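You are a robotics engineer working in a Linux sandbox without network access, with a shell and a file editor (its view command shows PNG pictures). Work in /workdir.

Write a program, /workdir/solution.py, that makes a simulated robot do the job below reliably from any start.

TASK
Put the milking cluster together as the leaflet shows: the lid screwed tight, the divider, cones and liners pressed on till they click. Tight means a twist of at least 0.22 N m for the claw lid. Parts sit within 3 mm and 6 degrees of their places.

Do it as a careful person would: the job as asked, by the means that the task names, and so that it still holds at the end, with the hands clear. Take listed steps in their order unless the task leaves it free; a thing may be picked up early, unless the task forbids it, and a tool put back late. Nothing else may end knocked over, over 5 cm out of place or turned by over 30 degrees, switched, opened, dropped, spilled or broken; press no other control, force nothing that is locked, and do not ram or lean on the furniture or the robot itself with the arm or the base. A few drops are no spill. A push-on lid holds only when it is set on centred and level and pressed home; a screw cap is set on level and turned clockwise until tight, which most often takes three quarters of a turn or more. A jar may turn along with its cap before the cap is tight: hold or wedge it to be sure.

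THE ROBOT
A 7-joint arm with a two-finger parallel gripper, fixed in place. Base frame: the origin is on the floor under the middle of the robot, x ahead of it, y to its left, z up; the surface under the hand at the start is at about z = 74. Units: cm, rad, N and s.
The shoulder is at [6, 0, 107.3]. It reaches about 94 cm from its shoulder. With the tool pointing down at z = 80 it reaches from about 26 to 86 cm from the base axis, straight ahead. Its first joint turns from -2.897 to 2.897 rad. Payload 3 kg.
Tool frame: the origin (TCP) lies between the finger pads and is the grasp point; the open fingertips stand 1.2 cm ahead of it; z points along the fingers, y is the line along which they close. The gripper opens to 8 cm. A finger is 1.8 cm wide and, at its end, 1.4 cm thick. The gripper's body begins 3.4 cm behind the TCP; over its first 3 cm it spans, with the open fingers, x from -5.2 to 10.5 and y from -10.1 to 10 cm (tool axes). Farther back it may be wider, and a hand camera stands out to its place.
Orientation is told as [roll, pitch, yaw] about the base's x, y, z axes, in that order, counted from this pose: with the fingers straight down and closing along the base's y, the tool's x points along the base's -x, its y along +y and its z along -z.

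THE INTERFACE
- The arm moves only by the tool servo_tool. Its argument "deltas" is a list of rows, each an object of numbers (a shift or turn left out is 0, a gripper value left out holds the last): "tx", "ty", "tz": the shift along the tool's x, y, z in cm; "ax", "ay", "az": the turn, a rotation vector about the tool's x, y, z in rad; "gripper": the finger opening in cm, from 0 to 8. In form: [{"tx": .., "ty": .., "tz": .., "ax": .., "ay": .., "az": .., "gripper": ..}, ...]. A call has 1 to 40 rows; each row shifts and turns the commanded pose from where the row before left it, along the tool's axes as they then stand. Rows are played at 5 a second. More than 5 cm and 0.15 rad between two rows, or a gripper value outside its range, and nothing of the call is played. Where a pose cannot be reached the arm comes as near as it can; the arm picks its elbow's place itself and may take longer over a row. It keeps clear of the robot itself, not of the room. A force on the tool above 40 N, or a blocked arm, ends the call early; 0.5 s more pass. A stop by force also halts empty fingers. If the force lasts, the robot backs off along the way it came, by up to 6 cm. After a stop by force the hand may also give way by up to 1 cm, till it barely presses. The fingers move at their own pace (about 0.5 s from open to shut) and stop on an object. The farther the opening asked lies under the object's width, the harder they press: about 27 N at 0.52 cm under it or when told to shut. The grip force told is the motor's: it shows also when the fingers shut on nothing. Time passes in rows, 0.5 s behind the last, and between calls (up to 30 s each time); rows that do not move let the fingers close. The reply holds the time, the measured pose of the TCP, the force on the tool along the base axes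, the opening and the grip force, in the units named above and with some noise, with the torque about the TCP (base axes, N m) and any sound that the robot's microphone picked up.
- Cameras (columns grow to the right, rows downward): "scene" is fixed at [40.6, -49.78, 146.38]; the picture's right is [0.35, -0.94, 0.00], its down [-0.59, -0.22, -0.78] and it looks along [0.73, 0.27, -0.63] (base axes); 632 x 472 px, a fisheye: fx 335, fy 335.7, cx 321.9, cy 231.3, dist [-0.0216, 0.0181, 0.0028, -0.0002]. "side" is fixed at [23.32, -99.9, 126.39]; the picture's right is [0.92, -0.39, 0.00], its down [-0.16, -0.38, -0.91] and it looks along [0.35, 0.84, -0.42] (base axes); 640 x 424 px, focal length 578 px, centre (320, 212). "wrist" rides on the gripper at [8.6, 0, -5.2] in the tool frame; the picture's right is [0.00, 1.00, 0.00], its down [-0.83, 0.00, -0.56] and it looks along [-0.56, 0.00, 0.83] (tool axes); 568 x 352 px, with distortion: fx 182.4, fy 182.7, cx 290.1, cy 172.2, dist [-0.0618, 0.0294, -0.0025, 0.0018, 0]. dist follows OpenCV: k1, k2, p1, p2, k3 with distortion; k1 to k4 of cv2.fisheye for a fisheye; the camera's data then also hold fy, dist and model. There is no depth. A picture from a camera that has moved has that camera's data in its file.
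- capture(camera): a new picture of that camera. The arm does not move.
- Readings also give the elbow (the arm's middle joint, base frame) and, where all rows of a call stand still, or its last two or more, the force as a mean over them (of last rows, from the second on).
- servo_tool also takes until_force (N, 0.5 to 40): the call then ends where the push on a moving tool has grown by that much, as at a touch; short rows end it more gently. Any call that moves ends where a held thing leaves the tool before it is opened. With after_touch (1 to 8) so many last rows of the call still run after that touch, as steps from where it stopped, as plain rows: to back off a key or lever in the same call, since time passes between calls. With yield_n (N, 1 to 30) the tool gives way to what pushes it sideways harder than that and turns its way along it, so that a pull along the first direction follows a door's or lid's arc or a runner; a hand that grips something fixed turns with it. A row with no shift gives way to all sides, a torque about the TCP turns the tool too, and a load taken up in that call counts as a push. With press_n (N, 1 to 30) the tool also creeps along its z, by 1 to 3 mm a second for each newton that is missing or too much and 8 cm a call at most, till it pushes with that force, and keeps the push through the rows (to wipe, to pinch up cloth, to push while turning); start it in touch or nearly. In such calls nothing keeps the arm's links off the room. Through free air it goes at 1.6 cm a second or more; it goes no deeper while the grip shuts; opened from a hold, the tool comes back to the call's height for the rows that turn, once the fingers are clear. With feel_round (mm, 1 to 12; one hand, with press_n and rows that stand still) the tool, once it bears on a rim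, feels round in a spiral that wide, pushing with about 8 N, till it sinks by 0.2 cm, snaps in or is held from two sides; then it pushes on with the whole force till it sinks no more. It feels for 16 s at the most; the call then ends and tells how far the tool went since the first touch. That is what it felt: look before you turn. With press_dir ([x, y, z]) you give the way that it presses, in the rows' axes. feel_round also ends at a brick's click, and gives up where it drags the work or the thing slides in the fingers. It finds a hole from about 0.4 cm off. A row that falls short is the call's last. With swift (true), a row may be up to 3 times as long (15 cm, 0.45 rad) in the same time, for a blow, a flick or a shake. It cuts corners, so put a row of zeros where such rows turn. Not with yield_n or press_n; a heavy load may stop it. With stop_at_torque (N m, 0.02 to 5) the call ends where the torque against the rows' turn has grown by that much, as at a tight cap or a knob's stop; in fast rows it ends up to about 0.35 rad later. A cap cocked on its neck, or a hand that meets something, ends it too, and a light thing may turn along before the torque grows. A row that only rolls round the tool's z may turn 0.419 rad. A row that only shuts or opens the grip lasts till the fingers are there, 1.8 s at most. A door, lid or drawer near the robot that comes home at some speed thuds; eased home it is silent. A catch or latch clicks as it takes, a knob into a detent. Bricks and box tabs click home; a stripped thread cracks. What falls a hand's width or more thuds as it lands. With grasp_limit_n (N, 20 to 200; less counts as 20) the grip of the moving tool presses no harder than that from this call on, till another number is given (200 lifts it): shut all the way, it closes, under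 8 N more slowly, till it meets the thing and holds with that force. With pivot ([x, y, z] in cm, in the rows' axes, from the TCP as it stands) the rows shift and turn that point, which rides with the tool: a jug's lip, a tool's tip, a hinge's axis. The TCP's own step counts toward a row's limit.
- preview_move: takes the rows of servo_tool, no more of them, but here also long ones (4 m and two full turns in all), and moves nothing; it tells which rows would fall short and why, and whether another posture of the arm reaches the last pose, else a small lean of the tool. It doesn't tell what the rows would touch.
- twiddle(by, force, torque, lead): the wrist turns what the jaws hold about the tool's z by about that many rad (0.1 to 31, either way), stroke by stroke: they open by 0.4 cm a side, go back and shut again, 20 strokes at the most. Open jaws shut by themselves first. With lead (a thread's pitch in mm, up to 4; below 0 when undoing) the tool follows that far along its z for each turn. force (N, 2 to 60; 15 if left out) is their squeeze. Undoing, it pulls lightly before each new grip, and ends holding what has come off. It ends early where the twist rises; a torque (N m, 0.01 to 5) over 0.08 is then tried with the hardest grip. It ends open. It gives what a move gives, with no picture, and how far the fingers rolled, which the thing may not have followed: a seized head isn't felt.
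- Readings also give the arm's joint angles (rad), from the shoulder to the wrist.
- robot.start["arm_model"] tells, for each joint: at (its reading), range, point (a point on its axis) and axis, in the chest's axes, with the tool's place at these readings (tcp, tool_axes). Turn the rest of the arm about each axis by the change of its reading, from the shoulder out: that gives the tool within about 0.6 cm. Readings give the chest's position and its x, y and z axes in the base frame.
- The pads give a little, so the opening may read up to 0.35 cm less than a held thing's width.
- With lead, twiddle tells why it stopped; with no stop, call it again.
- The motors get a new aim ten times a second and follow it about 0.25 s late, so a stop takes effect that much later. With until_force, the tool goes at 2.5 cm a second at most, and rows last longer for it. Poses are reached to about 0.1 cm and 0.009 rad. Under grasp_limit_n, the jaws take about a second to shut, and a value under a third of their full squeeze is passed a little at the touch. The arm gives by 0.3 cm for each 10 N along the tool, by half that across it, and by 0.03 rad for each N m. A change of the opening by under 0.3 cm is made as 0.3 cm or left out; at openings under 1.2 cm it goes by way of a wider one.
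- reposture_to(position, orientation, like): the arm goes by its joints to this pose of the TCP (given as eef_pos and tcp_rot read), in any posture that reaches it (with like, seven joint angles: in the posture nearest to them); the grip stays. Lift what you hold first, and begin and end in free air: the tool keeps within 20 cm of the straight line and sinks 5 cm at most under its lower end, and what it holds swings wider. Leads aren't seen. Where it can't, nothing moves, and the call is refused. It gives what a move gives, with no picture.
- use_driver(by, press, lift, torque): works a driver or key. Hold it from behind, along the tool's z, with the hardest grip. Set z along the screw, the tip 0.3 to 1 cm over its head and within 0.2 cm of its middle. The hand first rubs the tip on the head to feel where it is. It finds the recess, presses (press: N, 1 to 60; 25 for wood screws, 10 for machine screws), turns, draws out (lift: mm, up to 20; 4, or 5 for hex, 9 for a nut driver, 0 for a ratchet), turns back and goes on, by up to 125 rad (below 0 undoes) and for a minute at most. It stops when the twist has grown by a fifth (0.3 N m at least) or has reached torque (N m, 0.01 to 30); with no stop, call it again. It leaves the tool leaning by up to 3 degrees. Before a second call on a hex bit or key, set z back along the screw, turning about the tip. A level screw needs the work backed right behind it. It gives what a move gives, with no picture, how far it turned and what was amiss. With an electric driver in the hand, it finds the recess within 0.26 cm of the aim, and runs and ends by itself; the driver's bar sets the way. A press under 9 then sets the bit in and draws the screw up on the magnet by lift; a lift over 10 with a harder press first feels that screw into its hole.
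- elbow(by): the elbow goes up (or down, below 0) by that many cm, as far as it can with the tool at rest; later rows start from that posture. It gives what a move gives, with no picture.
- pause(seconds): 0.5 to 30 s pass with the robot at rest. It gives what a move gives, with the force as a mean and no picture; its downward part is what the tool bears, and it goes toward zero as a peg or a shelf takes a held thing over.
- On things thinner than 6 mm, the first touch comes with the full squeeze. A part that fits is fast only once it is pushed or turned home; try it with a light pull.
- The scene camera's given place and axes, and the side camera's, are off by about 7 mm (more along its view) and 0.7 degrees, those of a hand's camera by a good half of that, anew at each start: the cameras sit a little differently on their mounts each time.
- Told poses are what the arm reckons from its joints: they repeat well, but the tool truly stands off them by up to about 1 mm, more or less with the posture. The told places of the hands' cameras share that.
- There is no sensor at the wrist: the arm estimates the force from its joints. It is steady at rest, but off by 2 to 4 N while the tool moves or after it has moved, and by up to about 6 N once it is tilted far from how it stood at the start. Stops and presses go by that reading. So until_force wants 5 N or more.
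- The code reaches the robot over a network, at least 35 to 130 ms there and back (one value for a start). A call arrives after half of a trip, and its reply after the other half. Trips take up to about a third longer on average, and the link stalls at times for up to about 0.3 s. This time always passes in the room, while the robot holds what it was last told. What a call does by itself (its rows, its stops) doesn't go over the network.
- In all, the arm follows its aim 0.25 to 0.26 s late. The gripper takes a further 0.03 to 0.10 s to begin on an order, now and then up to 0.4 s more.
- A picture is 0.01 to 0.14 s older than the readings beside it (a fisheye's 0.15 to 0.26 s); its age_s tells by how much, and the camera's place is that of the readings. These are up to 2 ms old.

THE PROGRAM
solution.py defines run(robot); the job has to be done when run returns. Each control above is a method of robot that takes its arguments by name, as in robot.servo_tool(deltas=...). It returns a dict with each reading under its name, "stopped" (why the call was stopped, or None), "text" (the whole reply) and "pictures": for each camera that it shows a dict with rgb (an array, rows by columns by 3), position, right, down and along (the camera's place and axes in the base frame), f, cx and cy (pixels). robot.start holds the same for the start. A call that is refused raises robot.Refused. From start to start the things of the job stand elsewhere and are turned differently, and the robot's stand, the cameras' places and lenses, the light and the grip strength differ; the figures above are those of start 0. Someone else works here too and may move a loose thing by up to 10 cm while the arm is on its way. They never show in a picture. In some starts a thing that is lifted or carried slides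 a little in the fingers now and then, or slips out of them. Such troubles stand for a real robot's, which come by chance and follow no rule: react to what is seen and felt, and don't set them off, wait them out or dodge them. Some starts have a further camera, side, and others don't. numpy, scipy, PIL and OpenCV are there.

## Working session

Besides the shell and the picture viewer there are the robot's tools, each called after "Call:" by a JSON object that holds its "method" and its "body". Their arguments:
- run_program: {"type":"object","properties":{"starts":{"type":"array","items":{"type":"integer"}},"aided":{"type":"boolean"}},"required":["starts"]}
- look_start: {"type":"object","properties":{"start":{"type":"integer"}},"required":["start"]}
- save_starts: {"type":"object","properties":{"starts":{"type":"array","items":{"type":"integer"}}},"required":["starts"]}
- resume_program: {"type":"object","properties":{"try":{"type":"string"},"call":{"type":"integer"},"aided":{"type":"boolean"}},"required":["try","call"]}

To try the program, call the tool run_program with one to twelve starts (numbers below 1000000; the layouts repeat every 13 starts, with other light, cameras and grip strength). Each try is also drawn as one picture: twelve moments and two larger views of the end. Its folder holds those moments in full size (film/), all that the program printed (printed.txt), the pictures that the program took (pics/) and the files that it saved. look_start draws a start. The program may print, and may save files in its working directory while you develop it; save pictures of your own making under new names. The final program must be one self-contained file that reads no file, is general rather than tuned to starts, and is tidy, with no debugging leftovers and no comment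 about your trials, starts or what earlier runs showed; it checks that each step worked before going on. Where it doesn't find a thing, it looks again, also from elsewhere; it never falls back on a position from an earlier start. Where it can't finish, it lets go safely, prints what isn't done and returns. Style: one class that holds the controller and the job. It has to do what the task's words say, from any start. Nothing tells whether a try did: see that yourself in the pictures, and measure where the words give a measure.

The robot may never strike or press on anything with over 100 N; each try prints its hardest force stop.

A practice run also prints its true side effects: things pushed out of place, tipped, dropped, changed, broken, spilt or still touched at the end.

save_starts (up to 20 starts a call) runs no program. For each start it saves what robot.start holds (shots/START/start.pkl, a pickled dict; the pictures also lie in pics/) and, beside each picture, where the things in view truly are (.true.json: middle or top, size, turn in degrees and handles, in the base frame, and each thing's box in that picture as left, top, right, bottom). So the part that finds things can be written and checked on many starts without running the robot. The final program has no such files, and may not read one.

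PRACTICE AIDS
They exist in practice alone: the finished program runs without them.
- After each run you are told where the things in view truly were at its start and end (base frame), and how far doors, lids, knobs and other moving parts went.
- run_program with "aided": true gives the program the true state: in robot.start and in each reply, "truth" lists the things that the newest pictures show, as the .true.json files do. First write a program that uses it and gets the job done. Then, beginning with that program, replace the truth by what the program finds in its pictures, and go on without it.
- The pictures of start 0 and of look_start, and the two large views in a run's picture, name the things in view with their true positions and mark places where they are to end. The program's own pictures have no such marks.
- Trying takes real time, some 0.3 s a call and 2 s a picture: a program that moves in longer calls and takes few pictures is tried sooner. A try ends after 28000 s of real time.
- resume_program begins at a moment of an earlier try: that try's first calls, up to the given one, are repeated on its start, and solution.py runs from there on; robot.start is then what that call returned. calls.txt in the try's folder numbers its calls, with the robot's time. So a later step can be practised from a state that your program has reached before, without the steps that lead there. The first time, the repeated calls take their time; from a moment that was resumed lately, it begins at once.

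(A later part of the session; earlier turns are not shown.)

```bash
cd /workdir && cat src/job4.py src/parts.py src/shapes.py
```

```text
    # ------------------------------------------------------------ handling

    def track(self, thing):
        """Follows a resting thing in a new picture; gives the motion by which its pose was corrected."""
        before = thing.pose
        self.refine(thing, [self.picture()], WIDER, LEVEL if thing.kind == 'ball' else FLAT)
        motion = thing.pose @ inverse(before)
        shift = np.linalg.norm(middle(thing) - apply(inverse(motion), middle(thing)))
        print('  track', say(thing), 'shift %.2f turn %.1f' % (shift, np.degrees(yaw_of(motion))), true_pose(self, thing))  # dbg
        if not in_sight(thing) and not (thing.edges > 0.27 and shift < 0.15):
            thing.pose = before
            raise Trouble(f'the {thing.kind} is not where it was', middle(thing))
        if shift > 0.8 or abs(yaw_of(motion)) > 0.25:
            raise Trouble(f'the {thing.kind} has moved', middle(thing))
        return motion

    def pick(self, thing, grasp):
        """Takes a thing up, unless the grip shows it to be the other way round than it seemed."""
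        self.grip(grasp.opening)
        self.travel(backed(grasp.tool, HOVER), grasp.back)
        tool = self.track(thing) @ grasp.tool
        self.settle(backed(tool, 3.5))
        tool = self.track(thing) @ tool
        self.settle(backed(tool, 3))
        if self.slide(tool, 0.3, until_force=9) and np.linalg.norm(self.tool[:3, 3] - tool[:3, 3]) > 0.3:
            raise Trouble(f'the fingers met something at the {thing.kind}', middle(thing))
        self.settle(tool)
        in_hand = pose((inverse(self.tool) @ tool)[:3, 3] * (1, 0, 1)) @ inverse(grasp.hold)
        self.shut(grasp.width - 1.1 if (thing.kind, grasp.depth) == ('liner', SHALLOW) else 0)
        print('  gripped', brief(self))  # dbg
        widest = max(grip[2] for grip in GRIPS[thing.kind]) if tilt_of(thing.pose) > 30 else grasp.width
        if not 0.5 * grasp.width < self.opening < widest + 0.4 or self.reply['finger_force'] < 3:
            raise Trouble(f'the fingers missed the {thing.kind}', middle(thing))
        if thing.kind == 'cone' and cone_part(self.opening) * cone_part(grasp.width) < 0:
            print('  FLIPPED')  # dbg
            thing.pose, thing.failures = flipped(thing), 0
            self.let_go(grasp.opening)
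            return
        self.held, self.in_hand, self.width = thing, in_hand, max(grasp.width, self.opening)
        thing.seat, thing.fast = None, False
        self.lift()

    def lift(self):
        """Raises what is held, drawing it aside where something stands over it, or inwards at the end of the reach."""
        ways = [[UP * 1, UP * 1, UP * HOVER]]
        ways += [[UP * 1, UP * 1.5 + aside, UP * HOVER + aside] for length in (2, 4, 7)
                 for aside in spun(np.eye(4), 12)[:, :3, 0] * length]
        balls, merits, start = self.balls(), [], self.tool
        for way in ways:
            shifts = np.vstack([np.linspace(a, b, 6) for a, b in zip(way, way[1:])])
            free = self.room(apply(start, balls[:, :3]) + shifts[:, None], balls[:, 3], self.obstacles())[0]
            if not merits and free.min() > min(free[0], 0.5) - 0.15 and free[-1] > 1:
                free[:] = 1.5
            far = np.linalg.norm((start[:3, 3] + way[-1] - self.arm.points[0])[:2]) - 79
            merits.append(np.minimum(free, 0.4).mean() + min(free.min(), 0.1) + 0.3 * min(free[-1], 1.5)
                          - 0.01 * np.linalg.norm(way[-1][:2]) - 0.025 * max(0, far))
        ends = np.array([pose(way[-1]) @ start for way in ways])
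        best = np.argmax(merits + 10.0 * solve_joints(self.arm, ends, self.joints)[1])
        for shift in ways[best] if best else ways[0][2:]:
            self.slide(pose(shift) @ start, 1.2)
        print('  lifted', ways[best][-1], brief(self))  # dbg

    def check_hold(self, view):
        """Measures in a picture how the held thing sits in the fingers, and takes over what has slid."""
        kind, shape, fits = self.held.kind, self.held.shape, []
        if kind == 'liner':
            shape = make_shape([turned(LINER, np.diag([1, self.opening / self.width, 1, 1]))], cell=0.3)
        view = Record(**{**vars(view), 'camera': inverse(view.tool) @ view.camera})
        for start in (0, -0.15, 0.15) if kind == 'liner' else (0,):
            seen = Thing(kind, shape, pose(0, turn((0, start, 0))) @ self.in_hand)
            seen.slack = np.array([1, 0.02, 1, 0.02, 0.3, 0.02])
            seen.slack[3:] *= 1e-4 if kind in ('ball', 'divider') else 1
            judge(fit([seen], [view], (12, 8, 5, 3, 2, 1.5)), self.table_colour)
            swivel = abs(Rotation.from_matrix(seen.pose[:3, :3] @ self.in_hand[:3, :3].T).as_rotvec()[1])
            fits.append((seen.edges - 0.5 * swivel - 0.15 * abs(start), swivel, seen))
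        _, swivel, seen = max(fits, key=lambda each: each[0])
        shift = seen.pose[:3, 3] - self.in_hand[:3, 3]
        sight = unit(self.in_hand[:3, 3] - CAMERA)
        across = np.linalg.norm(shift - (shift @ sight) * sight)
        print('  hold', seen.kind, 'e%.2f' % seen.edges, shift, 'across %.2f' % across, np.degrees(swivel).round(1), true_hold(self))  # dbg
        if seen.edges > 0.5 and (across > 0.2 or np.linalg.norm(shift) > 0.5 or swivel > 0.07):
            print('  SLID')  # dbg
            self.in_hand = seen.pose

    def bring(self, task):
        """Carries what is held to above a goal of the task."""
        placing = self.placings(self.held, [inverse(self.in_hand)], self.width, task)[0]
        if not placing or placing.blockers:
            raise Trouble(f'there is no way to set the {self.held.kind} down')
        self.travel(raised(placing.tool, HOVER), placing.above)
        return placing

    def let_go(self, opening):
        thing, self.held = self.held, None
        self.grip(opening)
        self.slide(backed(self.tool, HOVER), 1.2)
        return thing

    def set_down(self, task):
        """Puts what is held on a spare spot, and sees how it has come to rest."""
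        placing = self.bring(task)
        self.check_hold(self.picture())
        tool = placing.goal @ inverse(self.in_hand)
        self.slide(raised(tool, 3))
        self.slide(tool, 0.3, until_force=8)
        thing = self.let_go(placing.opening)
        landed = raised(placing.goal, self.table - apply(placing.goal, thing.shape.points)[:, 2].min())
        thing.pose, thing.moves = landed, thing.moves + 1
        views = [self.picture()] + self.look_at(middle(thing), (0.5,), 24, 0.4, thing)
        if self.refine(thing, views, (5, 3, 2, 1.5)) < 0.7:
            self.refine_from(thing, views, [landed, self.rested(thing)])
        self.find_nipples(thing, views)
        print('  set down', say(thing), true_pose(self, thing))  # dbg
        if thing.belief < 0.5 or thing.slack is not FLAT:
            thing.doubtful = True
            self.search(landed[:3, 3])

    def reach_down(self, tools, width, opening, thing):
        """Goes to just above the best of some tool poses on a thing."""
        option = min(self.rate(tools, width, opening, self.obstacles(thing)), key=self.effort, default=None)
        if not option or option.blockers:
            raise Trouble(f'the hand has no room at the {thing.kind}')
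        self.grip(opening)
        self.travel(backed(option.tool, HOVER), option.back)
        return option.tool

    def force(self):
        return np.array(self.reply.get('mean force', self.reply['wrist_force']))

    def at_rest(self):
        """The force that the tool reads while it touches nothing; from here on, listens for a click."""
        self.command('pause', seconds=0.5)
        self.clicked = False
        return self.force()

    def push(self, rest, most, lowest):
        """Pushes down step by step, giving way sideways, until a click, a force or a height of the tool."""
        for _ in range(30):
            force = self.force() - rest
            print('    push', force, brief(self))  # dbg
            if self.clicked or force[2] > most or self.tool[2, 3] < lowest:
                return
            aside = np.clip(force * (1, 1, 0) * 0.008, -0.06, 0.06) * (np.linalg.norm(force) > 5)
            goal = pose(aside - UP * (0.25 if force[2] < 25 else 0.15)) @ self.tool
            if self.slide(goal, 0.1 if force[2] < 4 else 0.3) and force[2] > 20:
                return

    def lower(self, rest, tool):
        """Lowers a gripped part into its mate, feeling round for the way in if it lands on the rim."""
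        self.push(rest, 7, tool[2, 3] - 0.3)
        print('  lowered %.2f' % (self.tool[2, 3] - tool[2, 3]), brief(self), true_hold(self))  # dbg
        if self.tool[2, 3] > tool[2, 3] + 0.55:
            self.command('servo_tool', deltas=[{'tz': 0.0}] * 3, press_n=10, feel_round=6,
                         press_dir=(-self.tool[2, :3]).tolist())
            print('  felt', self.reply.get('the tool went since the first touch'), brief(self))  # dbg

    def click(self, rest, lowest):
        """Pushes a part home, ending with short strokes if a steady push does not do it; tells whether it clicked."""
        self.push(rest, 33, lowest)
        for stroke in (0.6, 1.0):
            if not self.clicked and self.tool[2, 3] > lowest:
                self.slide(raised(self.tool, -stroke), 2)
                print('    stroke', brief(self))  # dbg
                self.push(rest, 30, lowest)
        self.slide(raised(self.tool, max(0.0, (self.force() - rest)[2] - 3) / 20))
        return self.clicked


# ---------------------------------------------------------------- the parts

SPIGOTS = [np.array([x, y, 0]) * 6.4 for x, y in ((1, 1), (1, -1), (-1, 1), (-1, -1))]
DIAGONALS = [unit(spigot) for spigot in SPIGOTS]
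LINER = [(0, 0), (0.85, 0), (1.27, 1), (1.41, 5.8), (1.8, 6.1), (1.8, 7), (2.7, 7), (2.7, 9.3), (2.33, 9.7),
         (1.05, 9.7), (1.05, 7), (0, 7)]


def claw_pieces():
    pieces = [block((-8.8, -8.8, 0), (8.8, 8.8, 0.45)),
              turned([(0, 0.45), (2.2, 0.45), (2.2, 2.3), (2.85, 3.3), (2.85, 4.5), (2.47, 4.5), (2.47, 5.5),
                      (2.22, 5.5), (2.22, 3.3), (1.2, 2.2), (0, 2.2)], facets=32),
              rod((-2.5, 0, 1.67), (-8, 0, 1.67), 0.65)]
    pieces += [turned([(0, 3.55), (1.28, 3.55), (1.28, 4.05), (0.6, 4.05), (0.6, 5.5), (0.5, 5.6), (0, 5.6)],
                      pose(spigot)) for spigot in SPIGOTS]
    hose = ((2.3, 3.0), (5.5, 1.2), (8.0, 1.2), (9.05, 2.2), (9.05, 3.5))
    for way in DIAGONALS:
        path = [way * r + UP * z for r, z in hose]
        pieces += [rod(start, end, 0.65) for start, end in zip(path, path[1:])]
    return pieces


def cone_part(width):
    """Which part of a cone is this wide: -1 for its foot, 1 for its top, 0 for neither."""
    return int(2.48 < width < 2.8) - int(2.1 < width < 2.43)


def make_shapes():
    arc = np.linspace(0, np.pi, 9)
    shapes = {
        'ball': [turned(np.c_[np.sin(arc).round(6), 1 - np.cos(arc)], facets=16)],
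        'seal': [turned([(2.55, 0), (2.95, 0), (2.95, 0.4), (2.55, 0.4)], facets=32)],
        'lid': [turned([(0, 1.8), (2.6, 1.8), (2.6, 0), (3, 0), (3, 1.8), (2.2, 2.7), (0.9, 3.05), (0.48, 3.05),
                        (0.48, 4), (0, 4)])],
        'divider': [turned([(0, 0), (1.3, 0), (1.3, 2.2), (0, 2.2)])]
        + [rod(way * 1.2 + UP * 0.75, way * 2.2 + UP * 0.75, 0.27) for way in DIAGONALS],
        'cone': [turned([(0.6, 0), (1.15, 0), (1.15, 2.22), (1.8, 2.22), (1.8, 2.5), (1.37, 2.5), (1.37, 4.3),
                         (0.6, 4.3)])],
        'shell': [turned([(1.5, 0), (1.86, 0), (1.86, 2.3), (2.14, 2.6), (2.14, 11.8), (1.81, 11.8), (1.81, 2.6),
                          (1.5, 2.3)]), rod((2.0, 0, 4.6), (3.1, 0, 3.85), 0.27)],
        'liner': [turned(LINER)]}
    shapes = {kind: make_shape(pieces) for kind, pieces in shapes.items()}
    shapes['claw'] = make_shape(claw_pieces(), drawn=7)
    shapes['board'] = make_shape(
        [block((-4.9, -13.9, 0), (4.9, 13.9, 0.8)),
         turned([(0.6, 0.8), (1, 0.8), (1, 1.1), (0.6, 1.1)], pose((0, 1.43, 0)))]
        + [block((-3.45, y - 0.3, 0.8), (3.45, y + 0.3, 1.6)) for y in (7.16, 10.76)], spacing=1)
    shapes['rack'] = make_shape(
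        [block((-3.45, -16.5, 7.55), (3.45, 16.5, 7.95)), block((-4.4, -16.5, 0), (4.4, 16.5, 0.35))]
        + [block((-3.45, y, 0.35), (3.45, y + 0.35, 7.55)) for y in (-16.5, 16.15)]
        + [turned([(0, 7.6), (1.85, 7.6), (1.85, 7.96), (0, 7.96)], pose((0, 8.46 * k, 0)), 12)
           for k in (-1.5, -0.5, 0.5, 1.5)], spacing=1)
    sheet = pose((-9.6, 0, 0.3), turn((0, 0.51, 0)))
    shapes['leaflet'] = make_shape(
        [block((0, -21, 0), (0.25, 21, 30), sheet), block((-9.5, -21, 0), (9.6, 21, 0.25)),
         block((0, -20.6, 0.6), (2.6, 20.6, 29.6), sheet)], spacing=1.5, cell=0.4, drawn=2)
    return shapes


# For each kind: how many there are, its colour, into how many headings a full turn is cut, and the ways it
# may rest as (tilt in degrees, height of the cross-section by which it is recognised).
KINDS = {kind: Record(count=count, colour=colour, headings=headings, rests=rests)
         for kind, count, colour, headings, rests in (
             ('claw', 1, 'slate', 72, [(0, 0.3)]),
             ('rack', 1, None, 72, [(0, 7.8)]),
             ('leaflet', 1, 'pale', 72, [(0, 0.15)]),
             ('board', 1, 'pale', 72, [(0, 0.6)]),
             ('shell', 4, 'dark', 1, [(0, 11.6), (-90, 2.1), (180, 11.6)]),
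             ('liner', 4, 'dark', 1, [(77, 1.9), (0, 8.8), (180, 1.5)]),
             ('lid', 1, 'blue', 1, [(0, 1.5), (146, 2.5)]),
             ('cone', 4, 'amber', 1, [(0, 2.8), (75, 1.6), (105, 1.7), (180, 1.5)]),
             ('seal', 1, 'red', 1, [(0, 0.2), (100, 5.4)]),
             ('ball', 1, 'orange', 1, [(0, 1.0)]),
             ('divider', 1, 'dark', 1, [(0, 1.6), (180, 0.8), (109, 1.5), (56, 1.5)]))}
FIXTURES = ('claw', 'rack', 'leaflet', 'board')
NIPPLES = {'shell': 2 * np.pi, 'divider': np.pi / 2}
FELT_HOME = ('lid', 'divider', 'cone', 'liner')
SHELVES = (0.45, 0.8, 1.6)

# The leaflet's steps in their order. Each has its places on the claw and the height of the part's foot there; above
# that, the heights at which it meets its mate and at which the hand lets go; and how many degrees the hand may lean.
STEPS = {kind: Record(places=SPIGOTS if KINDS[kind].count == 4 else [np.zeros(3)],
                      home=home, entry=entry, let_go=let_go, lean=lean)
         for kind, home, entry, let_go, lean in (
             ('ball', 2.2, 3.3, 3.3, 40),
             ('seal', 4.5, 1.0, 1.35, 48),
             ('lid', 4.9, 0.6, 0, 0),
             ('divider', 7.9, 1.0, 0, 16),
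             ('cone', 4.0, 1.6, 0, 16),
             ('shell', 6.5, 1.8, 0, 24),
             ('liner', 11.3, 7.0, 3.2, 96))}


# ---------------------------------------------------------------- shapes

def turned(profile, frame=np.eye(4), facets=24):
    """A solid of revolution; the (radius, height) profile runs up the outside and down the inside."""
    angles = np.arange(facets) * 2 * np.pi / facets
    return Record(profile=np.array(profile, float), frame=frame, half=None,
                  section=np.c_[np.cos(angles), np.sin(angles)])


def block(low, high, frame=np.eye(4)):
    half = (np.array(high, float) - low) / 2
    return Record(profile=np.array([(0, -half[2]), (1, -half[2]), (1, half[2]), (0, half[2])]),
                  frame=frame @ pose(low + half), half=half,
                  section=np.array([(1, 1), (-1, 1), (-1, -1), (1, -1)]) * half[:2])


def swing(start, end):
    """The shortest turn that takes one direction to another."""
    axis = np.cross(start, end)
    size = np.linalg.norm(axis)
    return turn((axis / size if size > 1e-9 else np.array([1.0, 0, 0])) * np.arctan2(size, np.dot(start, end)))


def rod(start, end, radius):
    along = np.array(end, float) - start
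    length = np.linalg.norm(along)
    return turned([(0, 0), (radius, 0), (radius, length), (0, length)], pose(start, swing(UP, along / length)), 12)


def piece_distance(piece, points):
    local = apply(np.linalg.inv(piece.frame), points)
    if piece.half is not None:
        over = np.abs(local) - piece.half
        return np.linalg.norm(np.maximum(over, 0), axis=-1) + np.minimum(over.max(-1), 0)
    r, z = np.hypot(local[..., 0], local[..., 1]), local[..., 2]
    nearest, inside = np.full(r.shape, np.inf), np.zeros(r.shape, bool)
    for (r0, z0), (r1, z1) in zip(piece.profile, np.roll(piece.profile, -1, 0)):
        if r0 or r1:
            share = np.clip(((r - r0) * (r1 - r0) + (z - z0) * (z1 - z0)) / ((r1 - r0) ** 2 + (z1 - z0) ** 2), 0, 1)
            nearest = np.minimum(nearest, np.hypot(r - r0 - share * (r1 - r0), z - z0 - share * (z1 - z0)))
            if z0 != z1:
                inside ^= ((z0 > z) != (z1 > z)) & (r < r0 + (z - z0) * (r1 - r0) / (z1 - z0))
    return np.where(inside, -nearest, nearest)


def piece_edges(piece, spacing):
    """Points on the mesh's edges: place, direction, the two faces' normals, and whether it is a crease."""
    profile, section = piece.profile, piece.section
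    corners = np.dstack([profile[:, :1] * section[:, 0], profile[:, :1] * section[:, 1],
                         profile[:, 1:] + 0 * section[:, 0]])
    corners = apply(piece.frame, corners)
    beside, above = np.roll(corners, -1, 1), np.roll(corners, -1, 0)
    normals = unit(np.cross(np.roll(beside, -1, 0) - corners, above - beside))
    rows = []
    for ends, others in ((beside, np.roll(normals, 1, 0)), (above, np.roll(normals, 1, 1))):
        for j, i in np.ndindex(corners.shape[:2]):
            along = ends[j, i] - corners[j, i]
            length, fold = np.linalg.norm(along), normals[j, i] @ others[j, i]
            if length > 1e-6 and abs(fold) < 0.9999 and normals[j, i].any():
                count = int(np.ceil(length / spacing))
                rows += [(*corners[j, i] + along * (k + 0.5) / count, *along / length,
                          *normals[j, i], *others[j, i], fold < 0.8) for k in range(count)]
    return np.array(rows)


def make_shape(pieces, spacing=0.6, cell=0.2, drawn=None):
    """Edges for fitting to pictures and a grid of signed distances for sight lines and clearances."""
    round_ = pieces[0].half is None
    everything = [piece_edges(piece, 0.15 if round_ and k else spacing) for k, piece in enumerate(pieces)]
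    low, high = np.vstack(everything)[:, :3].min(0), np.vstack(everything)[:, :3].max(0)
    origin = low - 6 * cell
    grid = np.indices(((high - low) / cell + 14).astype(int)).transpose(1, 2, 3, 0) * cell + origin
    field = np.min([piece_distance(piece, grid) for piece in pieces], 0).astype(np.float32)
    edges = np.vstack(everything[:drawn])
    return Record(field=field, origin=origin, cell=cell, middle=(low + high) / 2, low=low, high=high,
                  reach=np.linalg.norm(high - low) / 2, points=edges[:, :3], along=edges[:, 3:6],
                  left=edges[:, 6:9], right=edges[:, 9:12], crease=edges[:, 12] > 0, round=round_,
                  piece=np.concatenate([np.full(len(rows), k) for k, rows in enumerate(everything[:drawn])]))


def distance(shape, points):
    """Signed distance from points, given in the shape's frame, to its surface."""
    index = (points - shape.origin) / shape.cell
    within = np.clip(index, 0, np.array(shape.field.shape) - 1)
    value = ndimage.map_coordinates(shape.field, within.reshape(-1, 3).T, order=1).reshape(points.shape[:-1])
    beyond = np.linalg.norm(index - within, axis=-1) * shape.cell
    return np.where(beyond > 0, np.sqrt(value ** 2 + beyond * (beyond + 10 * shape.cell)), value)
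```

```bash
cd /workdir && cat src/search.py src/hand.py src/head.py src/tail.py
```

```text
# ---------------------------------------------------------------- finding things

# How far a fit may shift and turn a thing, and over how many pixels it looks for edges, round by round.
FLAT = np.array([1, 1, 1e-4, 1e-5, 1e-5, 0.3])
LOOSE = np.array([1, 1, 1, 0.3, 0.3, 0.3])
ROUND = np.array([1, 1, 1, 1e-5, 1e-5, 1e-5])
LEVEL = np.array([1, 1, 1e-4, 1e-5, 1e-5, 1e-5])
WIDE = (8, 6, 4, 3, 2, 1.5)
WIDER = (10, 6, 4, 3, 2, 1.5)
IN_REACH = (30, 108, -76, 76)


def table_colour(views, height):
    grid = np.stack(np.meshgrid(np.arange(42, 90, 2), np.arange(-45, 45, 2), height), -1).reshape(-1, 3)
    pixels = [project(view, grid) for view in views]
    colours = [sample(view.rgb, at)[sample(view.free, at) > 0.99] for view, at in zip(views, pixels)]
    return np.median(np.vstack(colours), 0)


def colour_share(rgb, colour, table):
    """How well each pixel has the named colour, judged against the table top's."""
    tones = np.log((rgb + 12) / (table + 12))
    light, red, blue = tones[..., 1], tones[..., 0] - tones[..., 1], tones[..., 2] - tones[..., 1]
    cool = blue - red
    margins = {'amber': (-0.3 - blue, 0.06 - red - 0.6 * blue),
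               'orange': (-0.2 - blue, red + 0.6 * blue + 0.05),
               'red': (red + 0.45 * blue - 0.1, blue + 0.15),
               'blue': (cool - 0.66,),
               'slate': (cool - 0.41, 0.68 - cool),
               'pale': (cool - 0.13, 0.45 - cool, (light + 0.4) / 3),
               'dark': (-0.15 - light / 3, 0.43 - cool, np.maximum(cool - 0.1, -0.4 - light / 3))}
    return np.clip(0.5 + np.min(margins[colour], 0) / 0.08, 0, 1).astype(np.float32)


def edge_directions(image, faint):
    """Edges as doubled-angle vectors, of length near 1 where they are clear."""
    along, across = (np.atleast_3d(cv2.Sobel(image, cv2.CV_32F, *order)) / 8 for order in ((1, 0), (0, 1)))
    vectors = np.dstack([(along ** 2 - across ** 2).sum(2), 2 * (along * across).sum(2)])
    return vectors / ((along ** 2 + across ** 2).sum(2, keepdims=True) + faint ** 2)


def plane_evidence(views, grid, colour, table):
    """The colour and the edges that the views agree on in a level grid of points."""
    total, count = np.zeros(grid.shape[:2] + (3,), np.float32), np.full(grid.shape[:2], 0.1, np.float32)
    for view in views:
        pixels = project(view, grid)
        sight = view.camera[:3, 3] - grid
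        weight = cv2.erode(sample(view.free, pixels), None) * np.maximum(unit(sight)[..., 2], 0) ** 3
        total[..., 1:] += weight[..., None] * edge_directions(sample(cv2.blur(view.tone, (2, 2)), pixels), 0.35)
        if colour:
            total[..., 0] += weight * sample(colour_share(view.rgb, colour, table), pixels)
        count += weight
    return total / count[..., None]


def resting(shape, tilt, heading):
    """The shape's pose when it rests so, with its middle over the origin."""
    rotation = turn(UP * heading) @ turn((0, np.radians(tilt), 0))
    centre = UP * shape.middle[2] @ rotation.T
    return pose((-centre[0], -centre[1], -(shape.points @ rotation[2]).min()), rotation)


def section_kernel(shape, rest, height, cell, solid):
    """What plane_evidence should look like round a thing that rests so."""
    steps = np.arange(-int(shape.reach / cell) - 4, int(shape.reach / cell) + 5) * cell
    plane = np.stack(np.broadcast_arrays(steps[:, None], steps[None], height), -1)
    inside = distance(shape, apply(inverse(rest), plane)) < 0.08
    filled = ndimage.binary_fill_holes(inside) if solid else inside
    around = ndimage.binary_dilation(filled, iterations=3) & ~ndimage.binary_dilation(filled)
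    edges = edge_directions(cv2.GaussianBlur(inside.astype(np.float32), None, 0.8), 0.2)
    return np.dstack([filled / filled.sum() - 0.6 * around / around.sum(),
                      edges / np.linalg.norm(edges, axis=2).sum()]).astype(np.float32)


def proposals(kind, shape, rests, views, area, floors, table, cell=0.4):
    """Likely poses of such a thing within the area (x0, x1, y0, y1), the best first."""
    xs, ys = np.arange(area[0], area[1], cell), np.arange(area[2], area[3], cell)
    found = []
    for tilt, height in rests:
        count = KINDS[kind].headings if tilt % 180 == 0 else 24
        colour = 'pale' if (kind, tilt) == ('shell', -90) else KINDS[kind].colour
        poses = [resting(shape, tilt, 2 * np.pi * k / count) for k in range(count)]
        kernels = [section_kernel(shape, rest, height, cell, kind != 'seal') for rest in poses]
        for floor in floors:
            grid = np.stack(np.broadcast_arrays(xs[:, None], ys[None], floor + height), -1)
            layers = cv2.split(plane_evidence(views, grid, colour, table))
            scores = np.array([sum(cv2.filter2D(layer, -1, kernel[..., k], borderType=cv2.BORDER_CONSTANT)
                                   for k, layer in enumerate(layers)) for kernel in kernels])
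            best = scores.max(0)
            for i, j in np.argwhere((best == ndimage.maximum_filter(best, 7)) & (best > 0.15)):
                found.append((best[i, j], pose((xs[i], ys[j], floor)) @ poses[scores[:, i, j].argmax()]))
    return sorted(found, key=lambda entry: -entry[0])


class Thing:
    """Something on the table. A part has a `seat` once it is on the claw, and is `fast` once it is fully home."""

    def __init__(self, kind, shape, where, seat=None):
        self.kind, self.shape, self.pose, self.seat, self.fast = kind, shape, where, seat, False
        self.slack, self.doubtful, self.checked = LOOSE, False, False
        self.edges = self.tint = self.belief = self.merit = self.nipples = 0.0
        self.moves = self.failures = self.presses = 0


def middle(thing):
    return apply(thing.pose, UP * thing.shape.middle[2])


def flipped(thing):
    return thing.pose @ pose(2 * UP * thing.shape.middle[2], turn((np.pi, 0, 0)))


def tilt_of(frame):
    return np.degrees(np.arccos(np.clip(frame[2, 2], -1, 1)))


def yaw_of(frame):
    return np.arctan2(frame[1, 0] - frame[0, 1], frame[0, 0] + frame[1, 1])


def clash(thing, other):
    """Whether two things claim the same space."""
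    apart = np.linalg.norm(middle(thing) - middle(other))
    if apart > thing.shape.reach + other.shape.reach:
        return False
    depths = (distance(a.shape, apply(inverse(a.pose) @ b.pose, np.vstack([b.shape.points[::3], b.shape.middle]))).min()
              for a, b in ((thing, other), (other, thing)))
    return (thing.kind == other.kind and apart < 1.8) or min(depths) < -0.8


def judge(lines, table):
    """Notes in the thing how well its fitted outlines lie on edges and enclose the right colour, from 0 to 1."""
    thing = lines[0].thing
    points = np.vstack([line.points for line in lines])
    rim = np.concatenate([line.rim & ~line.nipple for line in lines])
    agree = np.concatenate([np.minimum(2 * line.clear, 1) * (np.abs(edge_rows(line)[0]) < 0.9) for line in lines])
    thing.edges = agree[rim].sum() / (rim.sum() + (150 if thing.kind in FIXTURES else 4))
    if thing.kind == 'shell':  # seen from above, its sides mirror the table and only the bore stands out
        bore = (points[:, 2] > 11.7) & (np.hypot(points[:, 0], points[:, 1]) < 1.9)
        thing.edges = max(thing.edges, (thing.edges + agree[bore].sum() / (bore.sum() + 2)) / 2)
    thing.tint = thing.edges
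    if rim.any() and thing.kind not in (*FIXTURES, 'shell'):
        depth = 0.6 if thing.kind == 'seal' else 2
        inside = np.concatenate([sample(line.view.rgb, line.pixels - depth * line.normals)[line.rim & ~line.nipple]
                                 for line in lines])
        thing.tint = colour_share(inside, KINDS[thing.kind].colour, table).sum() / (len(inside) + 1)
    thing.belief = np.sqrt(thing.edges * thing.tint)
    return thing.belief


def in_sight(thing):
    """Whether a thing that was expected in a close view is there, in spite of shade and glare."""
    return thing.edges > (0.2 if thing.kind == 'divider' or thing.tint > 0.5 else 0.38) and thing.tint > 0.12


def sits_on(thing, seat):
    """Whether a part is over its seat and about level, however high."""
    aside = np.linalg.norm((middle(thing) - seat[:3, 3])[:2])
    return aside < 0.7 and tilt_of(thing.pose) < (25 if thing.kind == 'seal' else 12)


def twist_of(thing):
    """By how much a part with nipples is turned from how it should sit."""
    return wrapped(yaw_of(inverse(thing.seat) @ thing.pose), NIPPLES[thing.kind])


def turn_to_nipples(thing, views, others):
    """Turns a thing about its axis to where its nipples show best; gives how clearly they show there."""
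    start, marks = thing.pose, []
    poses = [start @ pose(0, turn(UP * angle)) for angle in np.arange(0, NIPPLES[thing.kind], 0.07)]
    for thing.pose in poses:
        lines = [find_edges(outline(thing, view, others, thing.shape.piece > 0), 2) for view in views]
        marks.append(sum((line.clear * np.exp(-(line.shift / 1.3) ** 2) - 0.25)[line.rim].sum() for line in lines))
    thing.pose = poses[np.argmax(marks)]
    return max(marks)


# ---------------------------------------------------------------- the hand

CAMERA = np.array([8.6, 0, -5.2])
CAMERA_LEAN = 0.596
FINGERTIP = 1.2
HOVER = 8
FOREARM_SHARES = np.array([0.4, 0.6, 0.8, 1, 0.65, 0.82, 1])[:, None]
FOREARM_ASIDE = np.array([0, 0, 0, 0, 6, 8, 8.5])[:, None]
FOREARM_RADII = np.array([6.5, 6.5, 6.2, 6, 4.5, 4.5, 5.2])


def leaning(yaw, lean=0.0):
    """The tool pointing down, turned by yaw and leaning by lean away from its camera."""
    return turn(UP * yaw) @ turn((0, -lean, 0)) @ TOOL_DOWN


def viewpoint(point, azimuth, tilt, away):
    """The tool pose from which the camera looks at a point, tilted from straight down towards the azimuth."""
    along = np.array([np.sin(tilt) * np.cos(azimuth), np.sin(tilt) * np.sin(azimuth), -np.cos(tilt)])
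    rotation = leaning(azimuth, tilt - CAMERA_LEAN)
    return pose(point - away * along - rotation @ CAMERA, rotation)


def hand_balls(opening):
    """Balls (x, y, z, radius) in the tool frame that cover fingers, body, camera and wrist."""
    balls = [(0, y, z, 2.5) for y in np.linspace(-7.9, 7.9, 7) for z in (-5.5, -7.6)]
    balls += [(8.7, 0, -5.5, 2.5), (6.2, 0, -6.8, 1.4), (4, 0, -8, 1.4), (0, 7, -13, 2.8)]
    balls += [(0, 0, z, 5) for z in range(-12, -30, -4)]
    gap = opening / 2
    for side in (-1, 1):
        balls += [(0, side * 9, -4.6, 1.6), (-4, side, -5.4, 1.8), (-4, side, -7.2, 1.8),
                  (0, side * (gap + 1.1), -1.6, 1), (0, side * (gap + 1.5), -2.8, 1.3)]
        balls += [(x, side * (gap + y), 0.9, 0.3) for x in (-0.6, 0.6) for y in (0.3, 1.1)]
        balls += [(x, side * (gap + 0.7), z, 0.7) for x in (-0.25, 0.25) for z in (0.4, -0.6)]
    return np.array(balls)


def forearm_balls(arm, frames):
    """Centres of the balls along the forearm and over the motor beside the wrist, for rows of link frames."""
    elbow, wrist = (frames[:, k, None, :3, :3] @ arm.points[k] + frames[:, k, None, :3, 3] for k in (3, 5))
    return elbow + FOREARM_SHARES * (wrist - elbow) + FOREARM_ASIDE * (frames[:, 5, None, :3, :3] @ arm.axes[5])


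def carried(frames, points):
    """Points, fixed in each of many frames, as an (n, m, 3) array."""
    return points @ frames[:, :3, :3].transpose(0, 2, 1) + frames[:, None, :3, 3]


def gaps(points, things, limit=10):
    """Distance from each point to the nearest of the things, up to a limit."""
    nearest = np.full(points.shape[:-1], float(limit))
    for thing in things:
        local = apply(inverse(thing.pose), points)
        near = ((local > thing.shape.low - limit) & (local < thing.shape.high + limit)).all(-1)
        nearest[near] = np.minimum(nearest[near], distance(thing.shape, local[near]))
    return nearest


# Grips of each kind: height of the grip point, its distance from the axis, the width there, how far it lies
# ahead of the TCP, by how many degrees the jaws are twisted from square, and a cost. From ROUGH on, a grip
# only serves to bring the thing to a handier place. A SHALLOW grip has to be soft, or it squeezes the thing out.
ROUGH, SHALLOW = 2, 1.9
GRIPS = {'ball': [(1.0, 0, 2.0, 0.4, 0, 0), (1.0, 0, 2.0, 0.7, 0, 0.5)],
         'seal': [(0.2, side * 2.75, 0.4, depth, 0, cost) for side in (-1, 1) for depth, cost in ((0.75, 0), (1.1, 1))]
         + [(0.2, 0, 0.4, 2.75, 90, 2)],
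         'lid': [(1.0, 0, 6.0, 0.4, 0, 0), (1.1, 0, 6.0, 0.8, 0, 0.6)],
         'divider': [(1.7, 0, 2.6, 0.7, 0, 0), (2.0, 0, 2.6, 0.8, 0, 1), (1.1, 0, 2.6, 0.4, 0, 2)],
         'cone': [(3.5, 0, 2.74, 0.42, 0, 0), (3.6, 0, 2.74, 0.7, 0, 0.5),
                  (2.35, 0, 3.6, 0.3, 0, 2), (0.8, 0, 2.3, 0.42, 0, 2), (2.15, 0, 4.3, 0.6, 90, 4)],
         'shell': [(10.3, 0, 4.28, 0, 0, 0), (10.6, 0, 4.28, 0.6, 0, 0.5),
                   (6.8, 0, 4.28, 0, 0, 2), (1.4, 0, 3.72, 0, 0, 3)],
         'liner': [(8.3, 0, 5.4, 0, 0, 0), (8.3, 0, 5.4, 0.7, 0, 0.4),
                   (8.3, 0, 5.2, SHALLOW, 0, 4.5), (4.4, 0, 2.8, 0.6, 0, 2)]
         + [(8.3, 0, 5.9, depth, twist, 1.8 + 1.3 * depth) for twist in (-35, -18, 18, 35) for depth in (0.5, 1.6)]
         + [(8.35, 0, 2.7 + abs(twist - 90) / 20, 3.15, twist, 3 + abs(twist - 90) / 20) for twist in (75, 90, 105)]}


def grasps_of(thing, exact):
    """Ways to take a thing with the fingers pointing more or less down.

    `hold` is the tool's pose in the thing's frame; a round thing's frame is taken to be turned to suit the grasp."""
    most = STEPS[thing.kind].lean if exact else 176
    angles = np.array([(yaw, lean) for yaw in range(0, 360, 10) for lean in range(-most, most + 1, 8)])
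    spins, leans = (Rotation.from_euler('ZY', angles * keep, degrees=True).as_matrix() for keep in ((1, 0), (0, -1)))
    grasps = []
    for height, offset, width, depth, twist, cost in GRIPS[thing.kind]:
        for (yaw, lean), spin, leant in zip(angles, spins, leans) if cost < ROUGH or not exact else ():
            square = twist < 60 or abs(abs(lean) - 90) < (20 if depth > 2 else 5)
            if square and thing.pose[2, :3] @ spin @ leant[:, 2] > 0.5:
                over_flange = 0.015 * abs(lean) * (thing.kind == 'cone' and abs(lean) < 30 and cost < ROUGH)
                rotation = leant @ TOOL_DOWN @ turn(UP * np.radians(twist))
                hold = backed(pose((0, offset, height + over_flange), rotation), depth)
                unseen = {'shell': np.cos(np.radians(yaw)) > -0.5, 'liner': lean < 0}.get(thing.kind, 0)
                grasps.append(Record(tool=thing.pose @ pose(0, spin) @ hold, width=width, depth=depth,
                                     hold=pose(0, spin) @ hold if thing.kind in NIPPLES else hold,
                                     cost=cost + 0.8 * exact * unseen))
    return grasps


def spun(frame, count):
    """A frame in so many even turns about its own axis."""
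    return np.array([frame @ pose(0, turn(UP * 2 * np.pi * k / count)) for k in range(count)])


def straight_down(frame):
    """Tool poses that point down a frame's axis, in all turns about it."""
    return spun(frame, 24) @ pose(0, TOOL_DOWN)


def backed(tools, length):
    """Tool poses drawn back along their own axis."""
    return tools @ pose(-length * UP)


def raised(frames, height):
    return pose(height * UP) @ frames
"""Puts a milking cluster together: ball, seal, lid, divider, cones, shells and liners, in the leaflet's order.

Models of the parts and fixtures are fitted to the edges in pictures of the wrist camera. Grasps and ways are planned
against these models, whatever stands in the way is set aside first, and each step is checked by sight, by its click
or by its torque. After any trouble the robot looks again and plans anew. Lengths are in cm, angles in rad.
"""


def run(robot):
    ClusterAssembly(robot).run()
```

```bash
cd /workdir && cat src/dev.py src/drop.py rr.py ed.py sm.sh build.sh final.sh; cat src/kin.py | sed -n 1,96p
```

```text
import pickle, time, traceback
_log=open('log.txt','a'); _J=[None]; _N=[0,0]
def print(*a):
    _log.write(('%4d c%d p%d '%(_J[0].reply['time_s'],_N[0],_N[1]) if _J[0] else '')+' '.join(str(x) for x in a)+'\n'); _log.flush()
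np.set_printoptions(precision=2,suppress=True,linewidth=200)
def say(t): return '%s %s t%.0f y%.0f e%.2f c%.2f m%.2f'%(t.kind,middle(t).round(2),tilt_of(t.pose),np.degrees(yaw_of(t.pose)),t.edges,t.tint,t.merit)+(' n%.0f'%t.nipples if t.kind in NIPPLES else '')
def sayg(g): return 'w%.1f d%.1f lean%.0f tilt%.0f'%(g.width,g.depth,np.degrees(np.arctan2(np.hypot(*g.hold[:2,2]),-g.hold[2,2]))*(1 if g.hold[2,0]<=0 else -1),np.degrees(np.arccos(min(1,-g.tool[2,2]))))
def _near(j,t):
    T=[q for q in getattr(j.robot,'last_truth',None) or [] if q['name'].endswith(t.kind)]
    return min(T,key=lambda q:np.linalg.norm(np.array(q['centre'])-middle(t)),default=None)
def true_pose(j,t):
    q=_near(j,t)
    if not q: return ''
    c=apply(t.pose,t.shape.middle if t.kind=='shell' else UP*t.shape.middle[2])
    return '| true-est %s tilt %d yaw %d'%((np.array(q['centre'])-c).round(2),q['tilt'],q['yaw'])
def true_hold(j): return true_pose(j,j.held) if j.held else ''
def brief(j): o=j.reply; return 'p %s F %s g %s/%s %s %s'%(o['eef_pos'],o['wrist_force'],o['opening'],o['finger_force'],(o['stopped'] or '')[:70],o.get('heard',''))
def goto(j,T):
    q,ok=solve_joints(j.arm,T[None]); assert ok[0],'no ik'; j.travel(T,q[0])
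class Spy:
    def __init__(s,r): s.r=r; s.start=r.start; s.Refused=r.Refused; s.last_truth=None
    def __getattr__(s,n):
        def call(**k):
            _N[0]+=1; o=getattr(s.r,n)(**k); _N[1]+=n=='capture'
            if 'truth' in o: s.last_truth=o['truth']
            if n=='capture' and _J[0]:
                j=_J[0]; pickle.dump(dict(p=_N[1],truth=o.get('truth'),opening=j.opening,tool=j.tool,in_hand=j.in_hand,width=j.width,held=j.held and j.held.kind),open('shots.pkl','ab'))
            if o.get('heard') not in (None,'snap'): print('  HEARD',o['heard'])
            if 'limit' in (o.get('stopped') or ''): print('  STOP',n,o['stopped'].split('limit')[1][:9],o['eef_pos'],[f.name for f in traceback.extract_stack()][-7:-3])
            for key in o:
                if 'reach' in key: print('  REACH',str(o[key])[:120])
            return o
        return call
def dump(j,f):
    pickle.dump(dict(things=[{k:v for k,v in vars(t).items() if k!='shape'} for t in j.things],mount=j.mount,table_colour=j.table_colour,extent=j.extent,rack_home=j.rack_home,N=list(_N)),open(f,'wb'))
def undump(j,f):
    d=pickle.load(open(f,'rb')); j.things=[]
    for v in d.pop('things'): t=Thing(v['kind'],j.shapes[v['kind']],v['pose']); vars(t).update(v); j.things.append(t)
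    _N[:]=d.pop('N'); vars(j).update(d); j.claw=j.things[0]; return j
class Logged(ClusterAssembly):
    def advance(s):
        dump(s,'state%04d.pkl'%_N[0]); return ClusterAssembly.advance(s)
def run(robot):
    if 'arm_model' not in robot.start: robot.start['arm_model']=None
    j=Logged(Spy(robot)); _J[0]=j
    try: j.run()
    except Exception: print(traceback.format_exc())
_bring=Logged.bring; _DROPS=[None]
def bring(s,task):
    if _DROPS[0] is None:
        rng=s.rng=np.random.default_rng(int(s.reply['time_s']*10)); _DROPS[0]=list(rng.choice(['ball','seal','lid','divider']+['cone','shell','liner']*2,4,replace=False)); print('DROPS',_DROPS)
    k=s.held.kind; rng=s.rng
    if task.seat is not None and k in _DROPS[0] and (KINDS[k].count==1 or rng.random()<.5 or len(s.free_seats(k))==1):
        _DROPS[0].remove(k); u=rng.random(); pl=s.placings(s.held,[inverse(s.in_hand)],s.width,task)[0]
        if pl and u>.2:
            way=[s.joints,*s.route(pl.above)]; x=min(1,(u-.2)/.65)*(len(way)-1); i=min(int(x),len(way)-2)
            for q in way[1:i+1]: s.hop(q)
            s.hop(way[i]+(x-i)*(way[i+1]-way[i]))
        print('DROP',k,'u %.2f'%u,s.tool[:3,3]); s.grip(8)
    return _bring(s,task)
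Logged.bring=bring
exec(open('/workdir/dv.py').read())
exec(open('/workdir/src/dev.py').read().replace("_log=open('log.txt','a')","_log=sys.stdout"))
class Run:
    def __init__(s,name):
        s.d=sorted(glob.glob('/workdir/runs/*'+name))[-1]; s.shots={}; f=open(s.d+'/shots.pkl','rb')
        while True:
            try: x=pickle.load(f); s.shots[x['p']]=x
            except EOFError: break
        s.pics=sorted(glob.glob(s.d+'/pics/*wrist.png'),key=lambda n:int(os.path.basename(n).split('_')[0]))
        s.states=[(pickle.load(open(f,'rb'))['N'][1],f) for f in sorted(glob.glob(s.d+'/state*.pkl'))]
        s.log=open(s.d+'/log.txt').read().splitlines(); s.j=newjob()
    def job(s,p):
        f=[f for n,f in s.states[1:] if n<p] or [s.states[1][1]]; return undump(s.j,f[-1])
    def view(s,p):
        x=s.shots[p]; v=make_view(pic(s.pics[p]),x['tool'],x['opening']); mount_camera([v],s.j.mount); return v
import sys
def rep(f,a,b):
    f='/workdir/src/'+f+'.py'; s=open(f).read()
    assert s.count(a)==1,(f,s.count(a),a[:60]); open(f,'w').write(s.replace(a,b))
def cut(f,start,end,b):
    f='/workdir/src/'+f+'.py'; s=open(f).read()
    assert s.count(start)==1,(f,s.count(start),start[:60]); i=s.index(start); k=s.index(end,i) if end else len(s); open(f,'w').write(s[:i]+b+s[k:])
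#!/bin/sh
# summary of dev runs
for r in runs/$1*; do echo == $r; grep -h "TROUBLE\|HEARD\|STOP\|FLIPPED\|Not done\|assembled\|Giving" $r/log.txt | cut -c1-${2:-130} | head -${3:-12}; done
python - "$1" <<'P'
import glob,re,sys
w=lambda a:(a+45)%90-45
for f in sorted(glob.glob('runs/%s*/log.txt'%sys.argv[1])):
    out=[]
    for l in open(f):
        if 'inspect divider' in l and 'yaw' in l:
            m=re.search(r' y(-?\d+) e([\d.]+).* n(-?\d+) .*yaw (-?\d+)',l); out.append('[%d/%d]'%(w(int(m[1])),w(int(m[4]))))
        elif 'pressed' in l and out and 'cone' not in ' '.join(out): out.append(' '.join(l.split()[3:6]))
        elif 'plan cone' in l and out and 'cone' not in out: out.append('cone')
    print(f[5:-8],' '.join(out[-12:]))
P
#!/bin/sh
cd /workdir; cat src/kin.py src/shapes.py src/fit.py src/parts.py src/search.py src/hand.py src/job*.py "$@" > solution.py
#!/bin/sh
cd /workdir; cat src/head.py src/kin.py src/shapes.py src/fit.py src/parts.py src/search.py src/hand.py src/job*.py src/tail.py | grep -v '# dbg$' > ${1:-solution.py}
import numpy as np
import cv2
from types import SimpleNamespace as Record
from scipy import ndimage
from scipy.spatial.transform import Rotation

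UP = np.array([0.0, 0.0, 1.0])
TOOL_DOWN = np.diag([-1.0, 1.0, -1.0])


def turn(vector):
    return Rotation.from_rotvec(vector).as_matrix()


def pose(position, rotation=np.eye(3)):
    out = np.eye(4)
    out[:3, :3], out[:3, 3] = rotation, position
    return out


def apply(frame, points):
    return np.asarray(points, float) @ frame[:3, :3].T + frame[:3, 3]


def inverse(frame):
    return pose(-frame[:3, :3].T @ frame[:3, 3], frame[:3, :3].T)


def unit(vector):
    return vector / (np.linalg.norm(vector, axis=-1, keepdims=True) + 1e-12)


def wrapped(angle, period=2 * np.pi):
    return (angle + period / 2) % period - period / 2


def forward(arm, joints):
    """Link frames (n, 8, 4, 4) for rows of joint angles; the last frame is the tool's."""
    joints = np.atleast_2d(joints)
    frames = np.empty((len(joints), 8, 4, 4))
    chain = np.eye(4)
    for i in range(7):
        angle = (joints[:, i] - arm.at[i])[:, None, None]
        cross = np.cross(np.eye(3), arm.axes[i])
        step = np.tile(np.eye(4), (len(joints), 1, 1))
        step[:, :3, :3] += np.sin(angle) * cross + (1 - np.cos(angle)) * cross @ cross
        step[:, :3, 3] = arm.points[i] - step[:, :3, :3] @ arm.points[i]
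        frames[:, i] = chain = chain @ step
    frames[:, 7] = chain @ arm.tool
    return frames


def solve_joints(arm, goals, seeds=None, rounds=40):
    """Damped least squares towards tool poses, with the elbow kept up; gives joints and who arrived."""
    joints = np.array(np.broadcast_to(natural_joints(arm, goals) if seeds is None else seeds, (len(goals), 7)))
    ease = np.array([1, 1, 0.25, 1, 1, 1, 1.0])
    centre = (arm.low[6] + arm.high[6]) / 2
    for count in range(rounds):
        frames = forward(arm, joints)
        tool = frames[:, 7]
        spin = Rotation.from_matrix(goals[:, :3, :3] @ tool[:, :3, :3].transpose(0, 2, 1)).as_rotvec()
        error = np.hstack([(goals[:, :3, 3] - tool[:, :3, 3]) / 30, spin])
        if np.abs(error).max(initial=0) < 1e-4:
            break
        axes = np.einsum('nkij,kj->nki', frames[:, :7, :3, :3], arm.axes)
        points = np.einsum('nkij,kj->nki', frames[:, :7, :3, :3], arm.points) + frames[:, :7, :3, 3]
        jacobian = np.concatenate([np.cross(axes, tool[:, None, :3, 3] - points) / 30, axes], 2)
        jacobian = (jacobian * ease[:, None]).transpose(0, 2, 1)
        gram = jacobian @ jacobian.transpose(0, 2, 1) + 1e-3 * np.eye(6)
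        step = ease * np.einsum('nik,ni->nk', jacobian, np.linalg.solve(gram, error[..., None])[..., 0])
        joints += step * np.minimum(1, 0.5 / (np.abs(step).max(1, keepdims=True) + 1e-9))
        roll = wrapped(joints[:, 6] - centre) + centre
        joints = np.clip(joints, arm.low, arm.high)
        if seeds is None and count < rounds / 2:
            joints[:, 6] = roll
    return joints, (np.abs(error).max(1) < 2e-3) & (np.abs(joints[:, 6] - centre) <= arm.high[6] - centre + 1e-6)


def make_arm(start):
    model, chest = start['arm_model'], np.array(start['chest position'])
    limits = np.array(model['range'])
    low, high = limits[:, 0] + 0.15, limits[:, 1] - 0.15
    low[3] = 0.56
    tool = Rotation.from_matrix(np.array(model['tool_axes']).T).as_matrix()
    return Record(at=np.array(model['at']), axes=unit(np.array(model['axis'])), low=low, high=high,
                  points=np.array(model['point']) + chest, tool=pose(np.array(model['tcp']) + chest, tool))


def natural_joints(arm, goals):
    """Elbow-up first guesses for tool poses."""
    wrist = goals[:, :3, 3] - 20 * goals[:, :3, 2] - arm.points[0]
    bearing = np.arctan2(wrist[:, 1], wrist[:, 0])
    yaw = np.arctan2(goals[:, 1, 1] - goals[:, 0, 0], goals[:, 0, 1] + goals[:, 1, 0]) - np.pi / 2
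    joints = np.tile([0, 0.6, 0, 1.8, 0, 0.8, 0], (len(goals), 1))
    joints[:, 0], joints[:, 6] = bearing, bearing - yaw
    return joints
```

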